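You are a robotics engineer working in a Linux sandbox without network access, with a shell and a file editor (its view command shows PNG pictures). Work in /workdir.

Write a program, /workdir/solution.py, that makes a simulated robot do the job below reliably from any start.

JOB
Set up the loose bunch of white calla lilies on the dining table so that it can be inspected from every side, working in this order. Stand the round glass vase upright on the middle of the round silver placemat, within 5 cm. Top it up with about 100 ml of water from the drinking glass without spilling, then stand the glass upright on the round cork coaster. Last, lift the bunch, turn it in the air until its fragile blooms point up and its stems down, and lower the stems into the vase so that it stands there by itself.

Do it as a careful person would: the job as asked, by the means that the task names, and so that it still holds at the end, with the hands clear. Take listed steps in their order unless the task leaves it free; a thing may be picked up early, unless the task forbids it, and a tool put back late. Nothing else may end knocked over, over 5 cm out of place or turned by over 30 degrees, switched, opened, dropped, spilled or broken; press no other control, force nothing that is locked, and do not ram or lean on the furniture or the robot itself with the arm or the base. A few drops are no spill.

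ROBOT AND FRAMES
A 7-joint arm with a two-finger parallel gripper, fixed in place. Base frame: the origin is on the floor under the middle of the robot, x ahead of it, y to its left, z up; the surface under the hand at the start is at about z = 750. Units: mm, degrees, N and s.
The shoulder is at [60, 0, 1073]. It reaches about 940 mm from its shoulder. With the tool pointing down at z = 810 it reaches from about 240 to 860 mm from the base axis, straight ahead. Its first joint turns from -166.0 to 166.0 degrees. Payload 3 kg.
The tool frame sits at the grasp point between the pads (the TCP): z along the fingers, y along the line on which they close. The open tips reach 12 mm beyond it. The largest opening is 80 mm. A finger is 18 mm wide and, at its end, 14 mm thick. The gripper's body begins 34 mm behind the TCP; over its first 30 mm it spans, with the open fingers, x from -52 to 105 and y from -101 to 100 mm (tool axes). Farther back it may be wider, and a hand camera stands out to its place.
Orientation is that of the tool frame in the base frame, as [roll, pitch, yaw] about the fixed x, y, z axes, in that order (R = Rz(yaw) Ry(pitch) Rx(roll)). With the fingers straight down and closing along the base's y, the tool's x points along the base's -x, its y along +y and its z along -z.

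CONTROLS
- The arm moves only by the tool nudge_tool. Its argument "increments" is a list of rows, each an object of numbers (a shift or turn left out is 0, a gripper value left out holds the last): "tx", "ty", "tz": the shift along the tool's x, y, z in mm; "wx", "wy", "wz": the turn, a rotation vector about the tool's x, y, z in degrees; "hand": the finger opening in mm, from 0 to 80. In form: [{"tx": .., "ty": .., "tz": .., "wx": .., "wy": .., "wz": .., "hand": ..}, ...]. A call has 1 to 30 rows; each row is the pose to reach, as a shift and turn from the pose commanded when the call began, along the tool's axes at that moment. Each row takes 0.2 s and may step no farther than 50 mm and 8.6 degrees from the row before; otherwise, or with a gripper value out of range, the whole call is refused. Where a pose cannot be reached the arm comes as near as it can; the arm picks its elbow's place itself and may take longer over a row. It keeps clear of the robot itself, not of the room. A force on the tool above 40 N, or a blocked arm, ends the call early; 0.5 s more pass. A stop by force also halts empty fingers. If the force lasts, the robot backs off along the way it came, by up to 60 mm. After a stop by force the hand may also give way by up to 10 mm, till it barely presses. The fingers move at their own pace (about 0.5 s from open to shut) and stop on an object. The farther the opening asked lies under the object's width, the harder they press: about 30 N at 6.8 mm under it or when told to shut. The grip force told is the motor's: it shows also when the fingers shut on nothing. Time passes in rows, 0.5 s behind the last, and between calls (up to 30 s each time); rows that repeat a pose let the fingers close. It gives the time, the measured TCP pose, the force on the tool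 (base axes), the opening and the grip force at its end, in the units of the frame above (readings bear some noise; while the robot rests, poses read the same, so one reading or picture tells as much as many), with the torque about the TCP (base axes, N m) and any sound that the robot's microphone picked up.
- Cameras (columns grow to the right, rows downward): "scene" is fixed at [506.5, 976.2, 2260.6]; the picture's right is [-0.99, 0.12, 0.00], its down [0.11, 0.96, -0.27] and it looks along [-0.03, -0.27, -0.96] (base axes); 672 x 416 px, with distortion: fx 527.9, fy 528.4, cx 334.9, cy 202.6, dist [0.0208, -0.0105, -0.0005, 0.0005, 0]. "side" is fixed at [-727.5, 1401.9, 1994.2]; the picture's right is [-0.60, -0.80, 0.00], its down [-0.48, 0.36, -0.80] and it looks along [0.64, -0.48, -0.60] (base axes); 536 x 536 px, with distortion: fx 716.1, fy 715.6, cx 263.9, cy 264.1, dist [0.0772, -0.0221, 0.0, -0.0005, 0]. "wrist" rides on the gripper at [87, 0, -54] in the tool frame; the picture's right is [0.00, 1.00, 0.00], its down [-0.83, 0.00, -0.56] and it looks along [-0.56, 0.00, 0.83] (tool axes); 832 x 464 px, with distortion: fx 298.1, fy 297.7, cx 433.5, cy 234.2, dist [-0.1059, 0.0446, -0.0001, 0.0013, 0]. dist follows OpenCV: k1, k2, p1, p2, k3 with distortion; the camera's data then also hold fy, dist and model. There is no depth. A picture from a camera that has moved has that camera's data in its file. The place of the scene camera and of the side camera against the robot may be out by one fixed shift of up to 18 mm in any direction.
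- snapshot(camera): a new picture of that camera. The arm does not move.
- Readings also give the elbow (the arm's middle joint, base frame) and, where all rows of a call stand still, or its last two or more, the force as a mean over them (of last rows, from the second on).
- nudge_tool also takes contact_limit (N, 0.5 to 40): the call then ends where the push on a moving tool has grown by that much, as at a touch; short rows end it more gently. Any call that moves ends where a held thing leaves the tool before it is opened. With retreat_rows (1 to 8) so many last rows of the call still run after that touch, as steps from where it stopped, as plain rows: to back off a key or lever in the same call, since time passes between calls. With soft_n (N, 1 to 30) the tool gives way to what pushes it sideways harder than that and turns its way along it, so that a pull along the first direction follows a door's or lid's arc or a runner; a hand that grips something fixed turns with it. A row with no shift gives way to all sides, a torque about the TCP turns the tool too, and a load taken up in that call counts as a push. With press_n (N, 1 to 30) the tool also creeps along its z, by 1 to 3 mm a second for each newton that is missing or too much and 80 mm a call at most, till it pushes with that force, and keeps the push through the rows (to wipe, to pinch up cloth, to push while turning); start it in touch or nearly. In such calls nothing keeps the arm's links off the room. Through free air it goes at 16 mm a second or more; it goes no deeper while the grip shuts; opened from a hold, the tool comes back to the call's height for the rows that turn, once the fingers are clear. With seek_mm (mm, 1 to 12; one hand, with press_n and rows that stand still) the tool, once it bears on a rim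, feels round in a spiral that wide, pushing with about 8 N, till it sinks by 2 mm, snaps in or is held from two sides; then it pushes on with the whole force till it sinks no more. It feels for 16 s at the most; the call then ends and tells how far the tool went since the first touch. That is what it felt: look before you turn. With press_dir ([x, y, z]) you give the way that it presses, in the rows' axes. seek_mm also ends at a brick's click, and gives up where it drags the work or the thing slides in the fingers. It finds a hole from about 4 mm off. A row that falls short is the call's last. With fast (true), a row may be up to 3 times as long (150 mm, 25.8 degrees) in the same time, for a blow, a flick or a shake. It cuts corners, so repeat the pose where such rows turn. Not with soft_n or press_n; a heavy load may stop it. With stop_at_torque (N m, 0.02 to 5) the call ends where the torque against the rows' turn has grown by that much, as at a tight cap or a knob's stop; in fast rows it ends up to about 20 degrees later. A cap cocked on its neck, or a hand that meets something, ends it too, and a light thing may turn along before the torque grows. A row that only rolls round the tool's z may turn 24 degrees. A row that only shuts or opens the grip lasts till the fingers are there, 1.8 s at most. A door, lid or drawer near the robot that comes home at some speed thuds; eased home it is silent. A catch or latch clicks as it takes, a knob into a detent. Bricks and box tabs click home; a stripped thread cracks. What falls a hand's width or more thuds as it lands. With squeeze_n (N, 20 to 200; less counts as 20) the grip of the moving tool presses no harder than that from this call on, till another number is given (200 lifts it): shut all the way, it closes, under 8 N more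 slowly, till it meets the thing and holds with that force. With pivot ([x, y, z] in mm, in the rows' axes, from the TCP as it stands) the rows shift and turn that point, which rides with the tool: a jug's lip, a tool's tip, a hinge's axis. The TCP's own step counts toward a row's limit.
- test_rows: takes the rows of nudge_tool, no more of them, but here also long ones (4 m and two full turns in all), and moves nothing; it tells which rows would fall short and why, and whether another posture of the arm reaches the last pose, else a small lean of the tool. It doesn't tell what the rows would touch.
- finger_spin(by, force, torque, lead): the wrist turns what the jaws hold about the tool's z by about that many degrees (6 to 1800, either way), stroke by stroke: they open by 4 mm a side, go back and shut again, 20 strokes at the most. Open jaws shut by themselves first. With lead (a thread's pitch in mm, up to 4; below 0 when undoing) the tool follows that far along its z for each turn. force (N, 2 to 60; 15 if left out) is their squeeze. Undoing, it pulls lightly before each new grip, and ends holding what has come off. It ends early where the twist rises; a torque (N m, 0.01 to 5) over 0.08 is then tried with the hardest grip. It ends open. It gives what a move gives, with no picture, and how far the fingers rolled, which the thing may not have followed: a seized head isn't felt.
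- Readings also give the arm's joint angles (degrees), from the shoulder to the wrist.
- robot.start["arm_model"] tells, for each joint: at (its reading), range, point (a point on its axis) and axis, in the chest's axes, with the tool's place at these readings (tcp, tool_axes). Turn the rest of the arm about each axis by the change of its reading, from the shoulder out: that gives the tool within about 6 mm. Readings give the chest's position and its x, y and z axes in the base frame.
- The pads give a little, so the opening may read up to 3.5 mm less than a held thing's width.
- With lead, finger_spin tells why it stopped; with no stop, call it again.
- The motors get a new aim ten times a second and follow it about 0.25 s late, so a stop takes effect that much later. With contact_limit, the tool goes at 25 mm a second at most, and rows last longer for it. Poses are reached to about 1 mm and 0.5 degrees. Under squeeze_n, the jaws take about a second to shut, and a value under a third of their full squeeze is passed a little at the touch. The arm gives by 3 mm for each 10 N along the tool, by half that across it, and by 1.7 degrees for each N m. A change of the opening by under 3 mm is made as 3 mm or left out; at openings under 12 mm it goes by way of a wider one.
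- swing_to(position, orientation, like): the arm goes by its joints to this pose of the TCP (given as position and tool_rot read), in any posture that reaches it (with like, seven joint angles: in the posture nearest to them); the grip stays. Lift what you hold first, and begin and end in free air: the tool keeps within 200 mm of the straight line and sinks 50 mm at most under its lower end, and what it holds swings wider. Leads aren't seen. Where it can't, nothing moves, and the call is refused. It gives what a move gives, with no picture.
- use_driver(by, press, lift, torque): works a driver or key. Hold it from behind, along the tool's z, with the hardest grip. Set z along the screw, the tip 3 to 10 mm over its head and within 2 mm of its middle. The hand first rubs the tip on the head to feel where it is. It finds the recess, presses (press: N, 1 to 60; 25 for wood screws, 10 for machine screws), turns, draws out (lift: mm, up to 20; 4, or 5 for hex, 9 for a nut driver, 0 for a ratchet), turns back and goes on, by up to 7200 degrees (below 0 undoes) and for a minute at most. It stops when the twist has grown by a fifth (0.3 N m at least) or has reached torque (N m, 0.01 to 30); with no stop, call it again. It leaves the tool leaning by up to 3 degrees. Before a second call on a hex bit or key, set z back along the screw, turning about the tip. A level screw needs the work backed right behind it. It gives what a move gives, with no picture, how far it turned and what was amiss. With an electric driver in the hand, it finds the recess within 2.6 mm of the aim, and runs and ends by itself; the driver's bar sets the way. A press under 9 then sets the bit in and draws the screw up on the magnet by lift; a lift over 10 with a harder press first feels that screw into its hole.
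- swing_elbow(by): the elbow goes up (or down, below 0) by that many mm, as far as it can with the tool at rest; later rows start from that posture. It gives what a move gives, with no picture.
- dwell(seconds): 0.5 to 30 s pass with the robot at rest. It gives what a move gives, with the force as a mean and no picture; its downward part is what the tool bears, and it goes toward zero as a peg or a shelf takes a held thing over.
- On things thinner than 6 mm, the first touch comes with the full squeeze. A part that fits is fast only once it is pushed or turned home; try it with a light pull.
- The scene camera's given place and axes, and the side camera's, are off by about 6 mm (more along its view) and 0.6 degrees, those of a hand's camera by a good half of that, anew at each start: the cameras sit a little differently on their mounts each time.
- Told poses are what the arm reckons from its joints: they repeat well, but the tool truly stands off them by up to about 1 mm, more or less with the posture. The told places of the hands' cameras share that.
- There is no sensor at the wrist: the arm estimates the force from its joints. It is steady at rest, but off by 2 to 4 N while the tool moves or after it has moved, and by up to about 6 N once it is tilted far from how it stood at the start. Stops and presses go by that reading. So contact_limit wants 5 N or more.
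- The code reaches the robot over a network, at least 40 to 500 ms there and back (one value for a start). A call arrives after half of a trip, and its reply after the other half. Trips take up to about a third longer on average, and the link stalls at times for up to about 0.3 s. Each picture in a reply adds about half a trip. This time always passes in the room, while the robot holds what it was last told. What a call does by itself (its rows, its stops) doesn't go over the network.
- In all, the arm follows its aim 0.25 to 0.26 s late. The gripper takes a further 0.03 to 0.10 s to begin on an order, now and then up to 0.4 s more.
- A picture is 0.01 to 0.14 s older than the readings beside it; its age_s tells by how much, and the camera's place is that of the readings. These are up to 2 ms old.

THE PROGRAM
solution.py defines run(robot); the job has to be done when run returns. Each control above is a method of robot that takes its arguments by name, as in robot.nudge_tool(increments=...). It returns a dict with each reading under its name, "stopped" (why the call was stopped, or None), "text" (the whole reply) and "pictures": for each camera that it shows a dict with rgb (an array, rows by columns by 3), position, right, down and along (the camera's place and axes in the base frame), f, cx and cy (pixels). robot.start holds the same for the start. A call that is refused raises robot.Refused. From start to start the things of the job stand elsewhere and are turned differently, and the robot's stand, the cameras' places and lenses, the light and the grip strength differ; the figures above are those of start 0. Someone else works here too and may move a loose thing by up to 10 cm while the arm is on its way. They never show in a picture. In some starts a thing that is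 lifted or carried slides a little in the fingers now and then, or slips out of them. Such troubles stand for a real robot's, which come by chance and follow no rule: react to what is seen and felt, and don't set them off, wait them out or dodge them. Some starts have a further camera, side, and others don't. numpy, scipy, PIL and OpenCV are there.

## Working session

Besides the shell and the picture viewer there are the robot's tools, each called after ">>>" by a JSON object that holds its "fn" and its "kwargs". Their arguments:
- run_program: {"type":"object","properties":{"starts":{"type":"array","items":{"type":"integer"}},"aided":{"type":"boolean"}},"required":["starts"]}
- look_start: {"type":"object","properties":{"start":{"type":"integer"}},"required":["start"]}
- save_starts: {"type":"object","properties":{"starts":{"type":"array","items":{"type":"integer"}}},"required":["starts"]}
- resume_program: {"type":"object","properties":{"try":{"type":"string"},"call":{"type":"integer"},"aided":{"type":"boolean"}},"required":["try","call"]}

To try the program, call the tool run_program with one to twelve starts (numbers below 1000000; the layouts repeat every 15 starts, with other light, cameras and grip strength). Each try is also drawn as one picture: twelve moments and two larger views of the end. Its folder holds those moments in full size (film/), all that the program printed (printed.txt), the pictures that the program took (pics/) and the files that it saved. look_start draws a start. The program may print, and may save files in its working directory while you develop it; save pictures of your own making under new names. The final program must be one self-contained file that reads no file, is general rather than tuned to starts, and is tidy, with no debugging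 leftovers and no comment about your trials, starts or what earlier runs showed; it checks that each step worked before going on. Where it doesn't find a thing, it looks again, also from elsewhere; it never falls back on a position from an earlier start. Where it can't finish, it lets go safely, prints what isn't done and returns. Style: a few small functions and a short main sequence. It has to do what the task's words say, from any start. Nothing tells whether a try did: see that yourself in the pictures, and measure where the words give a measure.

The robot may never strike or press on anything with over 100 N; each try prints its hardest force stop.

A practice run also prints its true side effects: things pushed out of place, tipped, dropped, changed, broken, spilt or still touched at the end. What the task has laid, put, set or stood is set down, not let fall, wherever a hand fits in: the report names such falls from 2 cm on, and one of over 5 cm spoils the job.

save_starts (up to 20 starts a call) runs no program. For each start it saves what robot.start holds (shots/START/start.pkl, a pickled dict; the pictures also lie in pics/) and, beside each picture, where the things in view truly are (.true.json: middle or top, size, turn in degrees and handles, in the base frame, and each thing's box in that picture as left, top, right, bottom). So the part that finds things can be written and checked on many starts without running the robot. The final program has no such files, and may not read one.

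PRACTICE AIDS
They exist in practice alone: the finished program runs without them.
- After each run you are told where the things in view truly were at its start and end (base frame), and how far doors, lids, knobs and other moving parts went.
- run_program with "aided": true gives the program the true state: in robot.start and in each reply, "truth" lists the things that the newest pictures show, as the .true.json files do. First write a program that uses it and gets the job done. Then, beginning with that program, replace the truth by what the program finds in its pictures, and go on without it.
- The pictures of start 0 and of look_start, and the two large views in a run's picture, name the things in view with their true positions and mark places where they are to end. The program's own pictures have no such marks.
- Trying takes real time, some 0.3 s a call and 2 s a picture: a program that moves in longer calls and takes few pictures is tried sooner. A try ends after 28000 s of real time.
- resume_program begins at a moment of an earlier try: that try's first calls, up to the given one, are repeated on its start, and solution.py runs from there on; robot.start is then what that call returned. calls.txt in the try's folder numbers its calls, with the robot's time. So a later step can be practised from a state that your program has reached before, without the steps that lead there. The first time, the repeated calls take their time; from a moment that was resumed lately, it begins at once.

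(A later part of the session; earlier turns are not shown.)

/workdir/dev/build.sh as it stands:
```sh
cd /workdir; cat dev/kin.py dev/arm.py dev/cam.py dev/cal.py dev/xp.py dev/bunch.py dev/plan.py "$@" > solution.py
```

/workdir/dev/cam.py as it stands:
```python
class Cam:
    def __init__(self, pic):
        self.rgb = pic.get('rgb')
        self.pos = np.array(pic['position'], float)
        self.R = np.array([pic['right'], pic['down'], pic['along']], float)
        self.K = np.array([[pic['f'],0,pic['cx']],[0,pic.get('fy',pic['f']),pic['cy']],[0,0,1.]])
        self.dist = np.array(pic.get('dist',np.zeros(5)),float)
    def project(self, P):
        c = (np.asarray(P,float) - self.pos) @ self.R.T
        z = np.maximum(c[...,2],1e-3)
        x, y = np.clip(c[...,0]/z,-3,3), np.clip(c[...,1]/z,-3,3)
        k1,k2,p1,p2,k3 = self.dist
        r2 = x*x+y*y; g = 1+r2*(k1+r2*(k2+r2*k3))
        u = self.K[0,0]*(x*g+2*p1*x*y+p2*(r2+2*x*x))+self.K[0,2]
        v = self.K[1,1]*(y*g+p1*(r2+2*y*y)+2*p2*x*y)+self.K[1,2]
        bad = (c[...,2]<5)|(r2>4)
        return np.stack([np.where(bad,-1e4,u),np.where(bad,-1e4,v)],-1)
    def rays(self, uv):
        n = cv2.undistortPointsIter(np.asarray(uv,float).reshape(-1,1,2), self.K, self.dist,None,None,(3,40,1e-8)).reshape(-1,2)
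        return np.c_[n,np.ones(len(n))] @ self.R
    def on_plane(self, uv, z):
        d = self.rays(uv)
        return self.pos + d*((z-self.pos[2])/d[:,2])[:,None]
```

```bash
cd /workdir; ls; ls src dev; cat build.sh; wc -l src/*.py; cat src/a_geometry.py src/b_things.py
```

```text
build.sh
dev
pics
runs
shots
solution.py
src
start0
dev:
D2.npy
D3.npy
arm.py
b1.py
b2.py
b3.py
b4.py
b5.py
b6.py
b7.py
b8.py
b9.py
body.py
build.sh
bunch.npz
bunch.py
bunch2.npz
cal.py
cam.py
cams.pkl
common.py
crop.py
crops.png
e1.py
e10.py
e11.py
e12.py
e13.py
e14.py
e15.py
e2.py
e3.py
e4.py
e5.py
e6.py
e7.py
e8.py
e9.py
f1.py
f2.py
f3.py
f4.py
fake.py
fl.pkl
g1.py
g2.py
g3.py
g4.py
g5.py
g6.py
g7.py
g8.py
glass.py
gr.pkl
h1.py
kin.py
list.py
m.png
m2.png
m_scene.png
m_side.png
m_wrist.png
model.pkl
mont.py
ov.png
ov.py
p1.py
p2.py
p3.py
p4.py
plan.py
q1.py
q2.py
r1.py
r2.py
ring.py
s0.py
s1.py
s2.py
s3.py
s4.py
s5.py
s6.py
t.py
v1.py
w1.py
w2.py
w3.py
x1.py
xp.py

src:
a_geometry.py
b_things.py
c_view.py
e_arm.py
f_room.py
g_look.py
h_steps.py
z_aided.py
cd /workdir; cat src/[a-y]_*.py "$@" > solution.py
  211 src/a_geometry.py
   91 src/b_things.py
   62 src/c_view.py
   69 src/e_arm.py
  132 src/f_room.py
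   31 src/g_look.py
  238 src/h_steps.py
   66 src/z_aided.py
  900 total
"""Stand the vase on the mat, pour 100 ml into it, put the glass on the coaster, set the lilies in the vase.

Lengths are in mm and angles in degrees. A pose is a 4 x 4 matrix in the base frame; the pose of a
thing lies in the middle of its foot. Most functions take whole arrays of poses, postures or points.
"""
import warnings

import cv2
import numpy as np
from scipy import ndimage
from scipy.spatial.transform import Rotation

TABLE = 750.
POUR_ML = 100.
UP = np.array([0., 0., 1.])
norm, inv = np.linalg.norm, np.linalg.inv


class Trouble(Exception):
    """A step did not go as planned."""


# ---------------------------------------------------------------- geometry

def unit(v):
    return v / (norm(v, axis=-1, keepdims=True) + 1e-9)


def heading(az):
    a = np.radians(az)
    return np.stack([np.cos(a), np.sin(a), 0 * a], -1)


def bearing(v):
    return np.degrees(np.arctan2(v[..., 1], v[..., 0]))


def spin(axis, angle):
    """The turn about x, y or z (axis 0, 1 or 2)."""
    c, s = np.cos(np.radians(angle)), np.sin(np.radians(angle))
    i, j = (axis + 1) % 3, (axis + 2) % 3
    R = np.zeros(np.shape(angle) + (3, 3))
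    R[..., axis, axis], R[..., i, i], R[..., j, j], R[..., j, i], R[..., i, j] = 1, c, c, s, -s
    return R


def turn(vector):
    return Rotation.from_rotvec(vector, degrees=True).as_matrix()


def turn_of(R):
    return Rotation.from_matrix(R).as_rotvec(degrees=True)


def tool_axes(az, dip, roll=0.):
    """Fingers along az and dip degrees below level; with no roll the camera is on top."""
    return spin(2, az) @ spin(1, 90 + dip) @ spin(2, 180 + roll)


def frame(position, axes=np.eye(3)):
    T = np.zeros(np.broadcast_shapes(np.shape(position)[:-1], axes.shape[:-2]) + (4, 4))
    T[..., :3, :3], T[..., :3, 3], T[..., 3, 3] = axes, position, 1
    return T


def spot(T):
    return T[..., :3, 3]


def raised(T, height):
    return frame(UP * height) @ T


def apart(A, B):
    """How far two poses are apart, seen from above."""
    return norm((spot(A) - spot(B))[..., :2], axis=-1)


def placed(T, points):
    return points @ np.swapaxes(T[..., :3, :3], -1, -2) + T[..., None, :3, 3]


def between(a, b, n):
    return a + np.linspace(0, 1, n).reshape((n,) + (1,) * np.ndim(a)) * (b - a)


def leg(A, B, step, eased=False):
    """Poses from A on to B, about step mm or step / 4 degrees apart."""
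    shift, twist = spot(B) - spot(A), turn_of(B[:3, :3] @ A[:3, :3].T)
    n = int(min(30, 1 + max(norm(shift), 4 * norm(twist)) / step))
    t = np.arange(1, n + 1)[:, None] / n
    t = t * t * (3 - 2 * t) if eased else t
    return frame(spot(A) + t * shift, turn(t * twist) @ A[:3, :3])


def path_along(way, step=40):
    return np.concatenate([[way[0]]] + [leg(A, B, step) for A, B in zip(way, way[1:])])


def grid(centre, reach, step):
    axes = [c + s * np.arange(-round(r / s), round(r / s) + 1) for c, r, s in np.broadcast(centre, reach, step)]
    return np.stack(np.meshgrid(*axes, indexing='ij'), -1).reshape(-1, len(axes))


def box(x, y, z, step=17.):
    """Points on the faces of a box."""
    axes = [np.linspace(a, b, 1 + int(np.ceil((b - a) / step))) for a, b in (x, y, z)]
    points = np.stack(np.meshgrid(*axes, indexing='ij'), -1)
    outer = np.ones(points.shape[:3], bool)
    outer[1:-1, 1:-1, 1:-1] = False
    return points[outer]


def ring(radius, height, n=60):
    """Points of a level circle about the origin."""
    return np.asarray(radius)[..., None, None] * heading(np.arange(n) * 360 / n) + np.asarray(height)[..., None, None] * UP


def to_post(points, foot, radius, height):
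    """Distance from points to an upright cylinder."""
    d = points - foot
    return np.hypot(np.maximum(np.hypot(d[..., 0], d[..., 1]) - radius, 0), np.maximum(d[..., 2] - height, 0))


# ---------------------------------------------------------------- the arm's shape and joints

SHOULDER = np.array([60., 0., 1073.])
MAST = np.array([-160., 170., TABLE])
UPPER_ARM, FOREARM, WRIST = np.array([[82.5, 0, 316], [-82.5, 0, 384], [-88, 0, 207]])
LOWEST, HIGHEST = np.array([[-164., -99, -164, 6, -164, -33, -209], [164, 99, 164, 174, 164, 179, 119]])
JOINT_AXES = [2, 1, 2, 1, 2, 1, 2]
EYE = frame([86.4, 0, -53.1], np.array([[0, 1, 0], [-0.8265, 0, -0.563], [-0.563, 0, 0.8265]]).T)

# Balls (x, y, z, radius) that cover the upper arm, the forearm and the wrist, each in its link's frame.
BALLS = [np.array(balls, float) for balls in (
    [[-82.5, 0, -z, 62] for z in (0, 70, 140)] + [[0, y, 0, 58] for y in (-60, 0, 60)],
    [[0, 0, -z, 60] for z in (340, 280, 220)] + [[0, y, -z, 42] for y, z in ((50, 180), (70, 140), (85, 100), (90, 60))]
    + [[0, y, 0, 52] for y in (0, 40, 82)],
    [[-88, 0, z, 48] for z in (-45, -10, 25, 60)] + [[-45, 0, 0, 45]])]
RADII = np.concatenate(BALLS)[:, 3]
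HAND = np.vstack([
    box((-17, 17), (-101, 101), (-34.1, -34)), box((-27, 27), (-101, 101), (-100, -99.9), 27),
    box((-22, 22), (-101, 101), (-67.1, -67), 44), box((-52, -22), (-17, 17), (-82, -46), 36),
    box((78, 110), (-13, 13), (-86, -52), 34), box((-32, 32), (-95, 105), (-145, -110), 66),
    ring(46, -110, 12), ring(46, -150, 12)])


def fingers(gap):
    finger = np.vstack([box((-9, 9), (0, 14), (-7, 12), 19), box((-10, 10), (11, 26), (-34, -14), 20)]) + [0, gap / 2, 0]
    return np.vstack([finger, finger * [1, -1, 1]])


def links(q):
    """The axes of the seven links, and the places of elbow, wrist and TCP."""
    axes = [spin(2, q[..., 0])]
    for i in range(1, 7):
        axes.append(axes[-1] @ spin(JOINT_AXES[i], q[..., i]))
    elbow = SHOULDER + axes[2] @ UPPER_ARM
    wrist = elbow + axes[3] @ FOREARM
    return axes, elbow, wrist, wrist + axes[5] @ WRIST


def tool_pose(q):
    axes, _, _, tcp = links(q)
    return frame(tcp, axes[6])


def arm_balls(q):
    axes, elbow, wrist, _ = links(q)
    frames = frame(elbow, axes[2]), frame(wrist, axes[4]), frame(wrist, axes[5])
    return np.concatenate([placed(T, balls[:, :3]) for T, balls in zip(frames, BALLS)], -2)


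def postures(T, step=6.):
    """All postures that reach a pose, for every step degrees of the last joint."""
    q7 = np.arange(LOWEST[6], HIGHEST[6], step)
    R6 = T[:3, :3] @ spin(2, -q7)
    v = spot(T) - R6 @ WRIST - SHOULDER
    a, b = norm(UPPER_ARM), norm(FOREARM)
    offset = np.arctan2(UPPER_ARM[0], UPPER_ARM[2]) - np.arctan2(FOREARM[0], FOREARM[2])
    q4 = np.degrees(np.arccos(((v * v).sum(1) - a * a - b * b) / (2 * a * b)) + offset)
    v4, v6 = spin(1, -q4) @ UPPER_ARM + FOREARM, np.einsum('nji,nj->ni', R6, v)
    side = np.degrees(np.arcsin(-v6[:, 1] / v4[:, 0]))
    found = []
    for q5 in (side, 180 - side):
        q6 = np.degrees(np.arctan2(v4[:, 0] * np.cos(np.radians(q5)), v4[:, 2]) - np.arctan2(v6[:, 0], v6[:, 2]))
        R3 = R6 @ spin(1, -q6) @ spin(2, -q5) @ spin(1, -q4)
        for s in (1, -1):
            q1, q3 = bearing(s * R3[:, :, 2]), bearing(s * R3[:, 2] * [-1, 1, 1])
            found.append(np.c_[q1, s * np.degrees(np.arccos(R3[:, 2, 2])), q3, q4, q5, q6, q7])
    q = (np.vstack(found) - LOWEST) % 360 + LOWEST
    return q[((q > LOWEST) & (q < HIGHEST)).all(1)]


def track(q, path):
    """The postures that the arm takes along a path when it begins in q, and its worst miss."""
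    taken, worst = [], 0
    for T in path:
        for last in (False, False, False, True):
            axes, elbow, wrist, tcp = links(q)
            D = T[:3, :3] @ np.swapaxes(axes[6], -1, -2)
            miss = np.concatenate([(spot(T) - tcp) / 300, (D - np.swapaxes(D, -1, -2))[..., [2, 0, 1], [1, 2, 0]] / 2], -1)
            if not last:
                joints = np.stack([R[..., k] for R, k in zip(axes, JOINT_AXES)], -2)
                levers = np.stack([tcp - p for p in [SHOULDER] * 3 + [elbow, wrist, wrist, tcp]], -2)
                J = np.concatenate([np.cross(joints, levers) / 300, joints], -1)
                dq = np.degrees(J @ np.linalg.solve(np.swapaxes(J, -1, -2) @ J + 3e-4 * np.eye(6), miss[..., None]))[..., 0]
                q = np.clip(q + dq / np.maximum(1, np.abs(dq).max(-1, keepdims=True) / 12), LOWEST, HIGHEST)
        taken.append(q)
        worst = np.maximum(worst, 300 * norm(miss, axis=-1))
    return np.stack(taken, -2), worst


# ---------------------------------------------------------------- the shapes of the things

MAT_RADIUS, MAT_TOP = 193., 2.
COASTER_RADIUS, COASTER_TOP = 50., 6.
VASE_RADIUS, VASE_MIDDLE, VASE_TOP, VASE_FLOOR, VASE_RIM = 76., 55., 109., 7., 51.
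GLASS_RADIUS, GLASS_TOP, GLASS_FLOOR = 36., 110., 8.


def glass_bore(height):
    return 29.6 + 0.041 * height


def water_up_to(level):
    """The ml that the upright glass holds up to this height."""
    return np.pi * glass_bore((level + GLASS_FLOOR) / 2) ** 2 * (level - GLASS_FLOOR) / 1000


def tilt_that_keeps(ml):
    """The tilt at which so much water stays in the glass."""
    cells = grid([0, 0, 54.5], [35, 35, 55], 1)
    cells = cells[(norm(cells[:, :2], axis=1) < glass_bore(cells[:, 2])) & (cells[:, 2] > GLASS_FLOOR) & (cells[:, 2] < GLASS_TOP)]
    drains_at = np.degrees(np.arctan2(GLASS_TOP - cells[:, 2], glass_bore(GLASS_TOP) - cells[:, 0]))
    return np.quantile(drains_at, np.clip(1 - 1000 * ml / len(cells), 0, 1))


# The tied bunch, standing on its stems. For each flower: three points of the stem, then six of the bloom's rim.
FLOWERS = np.array([
    [13, -6, 62, 35, -15, 106, 70, -32, 127, 179, -42, 211, 127, -87, 221, 134, -123, 184, 159, -118, 141, 196, -75, 153, 165, -42, 172],
    [13, 2, 62, 42, 2, 110, 95, 5, 159, 134, 45, 258, 91, 10, 251, 136, -27, 252, 125, -20, 219, 198, 0, 269, 182, 37, 278],
    [10, 10, 62, 29, 26, 106, 56, 54, 144, 41, 100, 243, 6, 101, 205, 40, 126, 210, 97, 104, 189, 110, 100, 223, 99, 122, 252],
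    [-3, 14, 62, -14, 39, 112, -24, 66, 152, -54, 121, 264, -33, 149, 284, -19, 141, 231, -55, 119, 185, -118, 133, 222, -100, 137, 266],
    [-15, 8, 62, -34, 20, 105, -53, 29, 134, -105, 43, 260, -103, 55, 265, -144, 85, 245, -138, 67, 170, -222, 23, 189, -161, 1, 211],
    [-13, -3, 62, -33, 0, 108, -47, -3, 149, -42, -40, 251, -8, -5, 270, -41, 11, 227, -75, 8, 240, -101, 1, 249, -98, -44, 241],
    [-4, -12, 62, -19, -17, 100, -26, -28, 118, 7, -85, 228, -84, -64, 181, -121, -82, 155, -107, -119, 129, -67, -150, 143, -20, -145, 166],
    [8, -10, 62, 25, -16, 108, 46, -27, 160, 93, 14, 228, 70, -15, 250, 63, -49, 277, 80, -82, 238, 148, -74, 226, 166, -57, 218],
    [3, -4, 62, 7, -8, 110, 22, -20, 165, -15, -9, 262, 1, -35, 230, 38, -43, 220, 57, -14, 227, 57, -8, 249, 34, 24, 247],
    [3, 6, 62, 16, 15, 110, 25, 29, 168, 1, -23, 234, 90, 38, 308, 61, 91, 305, 60, 73, 257, -7, 71, 265, -25, 57, 275],
], float).reshape(10, 9, 3)
STEM_RADIUS = 6.5


def stem_points(n):
    tie, bend, top = FLOWERS[:, 0], FLOWERS[:, 1], FLOWERS[:, 2]
    below = between(tie * [-1.6, -1.6, 0.1], tie * [0.7, 0.7, 0.8], n)
    return np.concatenate([below, between(tie, bend, n), between(bend, top, n)]).reshape(-1, 3)


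def bloom_points(along, across, n):
    """Points so far along the blooms (0 at the stem, 1 at the rim) and so far out from their middles."""
    base, rim = FLOWERS[:, 2:3], FLOWERS[:, 3:]
    middle = rim.mean(1, keepdims=True)
    rim = between(rim, np.roll(rim, 1, 1), n + 1)[:-1]
    points = [base + t * (middle - base) + s * (0.1 + 0.9 * t ** 1.25) * (rim - middle) for t in along for s in across]
    return np.reshape(points, (-1, 3))


class Field:
    """The distance to a cloud of points, looked up in a grid."""

    def __init__(self, points, cell=3., border=90.):
        self.cell, self.corner = cell, points.min(0) - border
        index = np.rint((points - self.corner) / cell).astype(int)
        free = np.ones(index.max(0) + int(border / cell), bool)
        free[tuple(index.T)] = False
        self.table = cell * ndimage.distance_transform_edt(free).astype(np.float32)

    def __call__(self, points):
        index = np.rint((points - self.corner) / self.cell).astype(int)
        near = np.clip(index, 0, np.array(self.table.shape) - 1)
        return self.table[near[..., 0], near[..., 1], near[..., 2]] + self.cell * np.abs(index - near).max(-1)


TO_BLOOMS = Field(bloom_points(np.linspace(0, 1, 45), np.linspace(0, 1, 12), 25))
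TO_STEMS = Field(stem_points(25))
OUTLINES = {
    'vase': np.vstack([ring(r, h, 16) for r, h in ((40, 0), (VASE_RADIUS, VASE_MIDDLE), (54, VASE_TOP))]),
    'glass': np.vstack([ring(r, h, 10) for r, h in ((32, 0), (34, 55), (GLASS_RADIUS, GLASS_TOP))]),
    'bunch': np.vstack([stem_points(2), bloom_points([0.5, 1], [1], 1)])}


def to_thing(name, pose, points):
    """Distance from points to a thing."""
    if name == 'bunch':
        local = (points - spot(pose)) @ pose[:3, :3]
        return np.minimum(TO_BLOOMS(local), TO_STEMS(local) - STEM_RADIUS)
    if name == 'vase':
        local = points - spot(pose)
        return np.maximum(norm(local - UP * VASE_MIDDLE, axis=-1) - VASE_RADIUS, local[..., 2] - VASE_TOP)
    return to_post(points, spot(pose), GLASS_RADIUS, GLASS_TOP)
```

```bash
cd /workdir; cat src/c_view.py src/e_arm.py src/f_room.py src/g_look.py
```

```text
# ---------------------------------------------------------------- pictures

def sample(image, uv):
    """The image's values at these pixels; zero outside of it."""
    flat = np.asarray(uv, np.float32).reshape(-1, 2)
    rows = np.vstack([flat, np.zeros((-len(flat) % 1024, 2), np.float32)]).reshape(-1, 1024, 2)
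    values = cv2.remap(image, rows, None, cv2.INTER_LINEAR, borderValue=0)
    return values.reshape((-1,) + image.shape[2:])[:len(flat)].reshape(uv.shape[:-1] + image.shape[2:])


def blurred(image, sigma):
    return cv2.GaussianBlur(image.astype(np.float32), (0, 0), sigma)


def best_fit(score, centre, reach, step, rounds=3):
    """Searches ever finer grids; gives the best parameters and their score."""
    step = np.asarray(step, float)
    for _ in range(rounds):
        candidates = grid(centre, reach, step)
        scores = np.concatenate([score(candidates[k:k + 4000]) for k in range(0, len(candidates), 4000)])
        centre, reach, step = candidates[scores.argmax()], step, step / 3
    return centre, scores.max()


class View:
    """A picture with its camera."""

    def __init__(self, picture, mount=(0, 0, 0)):
        self.rgb = np.asarray(picture['rgb'])
        self.pose = frame(picture['position'], np.array([picture['right'], picture['down'], picture['along']]).T) @ frame(mount)
        self.focus = np.array([picture['f'], picture.get('fy', picture['f'])])
        self.centre = np.array([picture['cx'], picture['cy']])
        self.dist = picture.get('dist', np.zeros(5))

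    def project(self, points):
        c = (points - spot(self.pose)) @ self.pose[:3, :3]
        xy = c[..., :2] / np.maximum(c[..., 2:], 1)
        k1, k2, p1, p2, k3 = self.dist
        r2 = (xy * xy).sum(-1, keepdims=True)
        bent = xy * (1 + r2 * (k1 + r2 * (k2 + r2 * k3)) + 2 * (xy @ [p2, p1])[..., None]) + r2 * [p2, p1]
        return np.where((c[..., 2:] > 1) & (r2 < 4), self.centre + self.focus * bent, -1e4)


def mount_error(picture):
    """How far the wrist camera sits off its told place, judged by the edges of the open pads."""
    view = View(picture)
    view.pose = EYE
    t = np.linspace(0.08, 0.92, 12)[:, None]
    edges = np.vstack([[8.8, 49, -5.6] + t * [0, 0, 15], [8.8, 48.2, -5.6] + t * [-17, 0, 0]])
    edges = np.vstack([edges, edges * [1, -1, 1]])
    outward = np.sign(edges[:, 1:2]) * [0, 1, 0]
    light = np.sqrt(blurred(view.rgb.mean(2), 1))

    def contrast(errors, width):
        points = edges - (errors @ EYE[:3, :3].T)[:, None]
        outside, inside = (sample(light, view.project(points + w * outward)) for w in (width, -width))
        return np.minimum(outside - inside, 6).mean(1)

    rough, _ = best_fit(lambda errors: contrast(errors, 1.5), [0, 0, 0], [12, 14, 22], [1, 1, 2], 1)
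    return best_fit(lambda errors: contrast(errors, 0.6), rough, [1.5, 2.4, 4], [0.3, 0.3, 0.5], 2)[0]


# ---------------------------------------------------------------- the robot

class Arm:
    """The robot's controls, in terms of poses."""

    def __init__(self, robot):
        self.robot, self.state = robot, robot.start
        self.mount_errors = []
        self.way_back = []

    @property
    def pose(self):
        return frame(self.state['position'], Rotation.from_euler('xyz', self.state['tool_rot'], degrees=True).as_matrix())

    @property
    def joints(self):
        return np.array(self.state['joint angles'], float)

    @property
    def gap(self):
        return self.state['finger_gap']

    def call(self, control, **arguments):
        try:
            self.state = getattr(self.robot, control)(**arguments)
        except self.robot.Refused as refusal:
            raise Trouble(f'{control} was refused: {refusal}')

    def follow(self, path, **options):
        """Runs through the poses; tells why it was stopped, if it was."""
        for first in range(0, len(path), 30):
            rows = [np.r_[spot(T), turn_of(T[:3, :3])].tolist() for T in inv(self.pose) @ np.array(path[first:first + 30])]
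            self.call('nudge_tool', increments=[dict(zip(('tx', 'ty', 'tz', 'wx', 'wy', 'wz'), row)) for row in rows], **options)
            if self.state['stopped']:
                return self.state['stopped']

    def move(self, *way, step=20, **options):
        for goal in way:
            stopped = self.follow(leg(self.pose, goal, step, eased=True), **options)
            if stopped or norm(spot(self.pose) - spot(goal)) > 8:
                raise Trouble(stopped or 'the hand fell short')

    def lower_to(self, goal):
        """Goes down gently, until the goal or a touch."""
        self.follow(leg(self.pose, goal, 2), contact_limit=7)

    def grip(self, gap):
        if abs(gap - self.gap) > 1.5:
            self.call('nudge_tool', increments=[{'hand': float(gap)}] * 3)

    def swing(self, *stops):
        """Goes straight through the joint angles, in parts short enough to be foreseeable."""
        legs = zip([self.joints, *stops], stops)
        for part in np.vstack([between(a, b, 2 + int(np.abs(b - a).max() / 45))[1:] for a, b in legs]):
            T = tool_pose(part)
            angles = Rotation.from_matrix(T[:3, :3]).as_euler('xyz', degrees=True)
            self.call('swing_to', position=spot(T).tolist(), orientation=angles.tolist(), like=part.tolist())
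            if self.state['stopped']:
                raise Trouble(self.state['stopped'])

    def look(self, camera='wrist'):
        picture = self.robot.snapshot(camera=camera)['pictures'][camera]
        if camera != 'wrist':
            return View(picture)
        if self.gap > 79 and len(self.mount_errors) < 5:
            self.mount_errors.append(mount_error(picture))
        return View(picture, np.median(self.mount_errors, 0))


# ---------------------------------------------------------------- free space

def together(*clearances):
    """A little under the least of several clearances, so that each of them counts."""
    return sum(np.maximum(c, 0.01) ** -2 for c in clearances) ** -0.5


class Room:
    """Where the things are, and how much room a movement has among them."""

    def __init__(self, ahead, things=(), clutter=()):
        self.ahead, self.things, self.clutter = unit(ahead * [1, 1, 0]), dict(things), list(clutter)

    def __getitem__(self, name):
        return self.things[name]

    def but(self, **things):
        """The room with things at other poses, or with None gone."""
        return Room(self.ahead, {**self.things, **things}, self.clutter)

    def free(self, points, radii=0., spare=()):
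        """The room round balls at these points. Clutter, whose shape is a guess, never quite bars the way."""
        distances = [to_post(points, MAST, 30, 2000), 360 + (points - SHOULDER) @ self.ahead]
        distances += [to_thing(name, pose, points) for name, pose in self.things.items()
                      if name in OUTLINES and name not in spare and pose is not None]
        if 'bunch' not in self.things:
            distances.append(points[..., 2] - TABLE - 310)
        room = np.min(distances, 0) - radii
        for to_clutter in self.clutter:
            guess = to_clutter(points) - radii
            room = np.minimum(room, np.maximum(guess, 6 + guess / 60))
        return room

    def for_arm(self, q):
        """In each posture, the arm's room to things, to the table, to itself and to its joints' ends."""
        balls = arm_balls(q)
        return np.array([self.free(balls, RADII).min(-1), (balls[..., 2] - TABLE - RADII).min(-1),
                         (to_post(balls[..., 9:, :], SHOULDER, 105, 80) - RADII[9:]).min(-1),
                         4 * np.minimum(q - LOWEST, HIGHEST - q).min(-1)])

    def for_hand(self, poses, shape, spare=()):
        points = placed(poses, shape)
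        return np.minimum(self.free(points, spare=spare), to_post(points, SHOULDER, 105, 80)).min(-1)

    def in_the_air(self, q):
        poses, shape = tool_pose(q), np.vstack([HAND, fingers(80)])
        return np.min([*self.for_arm(q), self.for_hand(poses, shape), placed(poses, shape)[..., 2].min(-1) - TABLE], 0)

    def rate(self, starts, way, spare=(), load=None):
        """For each starting posture, the clearance along a way of the tool, and the posture at its end.

        The hand may come near the things in spare; load is the name of what it holds and its grip on that.
        """
        path, shape = path_along(way), np.vstack([HAND, fingers(50)])
        if load:
            name, grip = load
            shape, spare = np.vstack([shape, placed(inv(grip), OUTLINES[name])]), (*spare, name)
        clearances = [self.for_hand(path, shape, spare).min()]
        if clearances[0] <= 0 or not len(starts):
            return np.zeros(len(starts)), starts
        q, miss = track(starts, path)
        clearances += list((self.but(**{name: None}) if load else self).for_arm(q).min(-1))
        if load:
            balls = placed(grip @ inv(path), arm_balls(q))
            clearances.append((to_thing(name, np.eye(4), balls) - RADII).min((1, 2)))
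        return np.where(miss < 3, together(*clearances), 0), q[:, -1]


def route(room, start, goal):
    """Postures by which the arm gets to the goal through free air, the higher the less room there is; or None."""
    def high(q, share):
        return q + share * np.array([0, -10 - q[1], 0, 90 - q[3], 0, 0, 0])

    needed = min(35, room.in_the_air(np.array([start, goal])).min() - 4)
    shares = (0.3, 0.6, 1)
    for detour in [[], *([high((start + goal) / 2, s)] for s in shares), *([high(start, s), high(goal, s)] for s in shares)]:
        stops = [start, *detour, goal]
        if room.in_the_air(np.vstack([between(a, b, 25) for a, b in zip(stops, stops[1:])])).min() > needed:
            return stops[1:]


def travel(arm, room, options):
    """Takes the arm to the best of the options (clearance, posture, plan) that it can get to; gives the plan."""
    def merit(option):
        return np.log(min(option[0], 40)) - np.abs(option[1] - arm.joints).max() / 900

    for _, q, plan in sorted((option for option in options if option[0] > 2.5), key=merit, reverse=True)[:30]:
        stops = route(room, arm.joints, q)
        if stops:
            arm.swing(*stops)
            return plan
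    raise Trouble('there is no clear way')


def ways_in(room, name, way_out, most=6):
    """The best postures for a grip on a thing: their clearances, the postures at the grip and those above."""
    starts = postures(way_out[0], 3)
    clearances, above = room.rate(starts, way_out, spare=[name])
    chosen = []
    for k in np.argsort(-clearances):
        if clearances[k] > 2.5 and len(chosen) < most and all(np.abs(starts[k] - starts[j]).max() > 20 for j in chosen):
            chosen.append(k)
    return clearances[chosen], starts[chosen], above[chosen]


def best_carry(room, starts, start, goal, load):
    """A low way for the load between two poses, wide or a little higher if the straight one has little room.

    Gives for each starting posture the clearance and the posture at the end, then the load's poses.
    """
    halfway = frame((spot(start) + spot(goal)) / 2, turn(turn_of(goal[:3, :3] @ start[:3, :3].T) / 2) @ start[:3, :3])
    aside = np.cross(UP, unit(spot(goal) - spot(start)))
    ways = [[start, goal]] + [[start, frame(aside * by) @ halfway, goal] for by in (-70, 70, -140, 140, -210, 210)]
    best = None
    for way in map(np.array, ways + [[start, raised(start, 28), raised(goal, 28), goal]]):
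        clearances, ends = room.rate(starts, way @ load[1], load=load)
        if best is None or clearances.max() > best[0].max() + 3:
            best = clearances, ends, way
        if best[0].max() > 10:
            break
    return best


def facing(pose, az):
    return frame(spot(pose), spin(2, az))


def outward(pose):
    """The pose turned away from the shoulder."""
    return facing(pose, bearing(spot(pose) - SHOULDER))


# ---------------------------------------------------------------- looking

def look_down_on(arm, room, targets, earlier=()):
    """Takes a wrist picture of these points from above, from another place than the earlier views."""
    rng = np.random.default_rng(len(earlier) + int(arm.state['time']))
    around = np.r_[bearing(targets.mean(0) - SHOULDER), 0, 0, 100, 0, 90, -40]
    q = np.vstack([arm.joints + rng.normal(size=(30000, 7)) * [25, 25, 10, 25, 25, 30, 50],
                   around + rng.normal(size=(60000, 7)) * [20, 35, 10, 35, 20, 35, 90]])
    q = q[((q > LOWEST + 10) & (q < HIGHEST - 10)).all(1)]
    eyes = tool_pose(q) @ EYE
    seen = (targets - spot(eyes)[:, None]) @ eyes[:, :3, :3]
    x, y = np.moveaxis(seen[..., :2] / np.maximum(seen[..., 2:], 1), -1, 0)
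    unseen = np.maximum(np.abs(x) - 0.9, 0) + np.maximum(np.abs(y + 0.2) - 0.25, 0)
    rays = spot(eyes)[:, None] - targets
    cost = (norm(rays, axis=-1) + 0.5 * norm(rays[..., :2], axis=-1) + 1000 * unseen).mean(1)
    cost += 0.7 * np.abs(q - arm.joints).max(1) + 4 * np.maximum(TABLE + 370 - spot(eyes)[:, 2], 0)
    for view in earlier:
        cost += 3 * np.maximum(170 - apart(eyes, view.pose), 0)
    best = np.argsort(cost)[:500]
    best = best[room.in_the_air(q[best]) > 40]
    if 'bunch' in room.things:
        sights = targets + between(0 * rays[best], rays[best], 12)
        cost[best] += 400 * (to_thing('bunch', room['bunch'], sights).min(0) < 40).mean(1)
    for k in best[np.argsort(cost[best])]:
        stops = route(room, arm.joints, q[k])
        if stops:
            arm.swing(*stops)
            return arm.look()
    raise Trouble('there is no place to look from')
```

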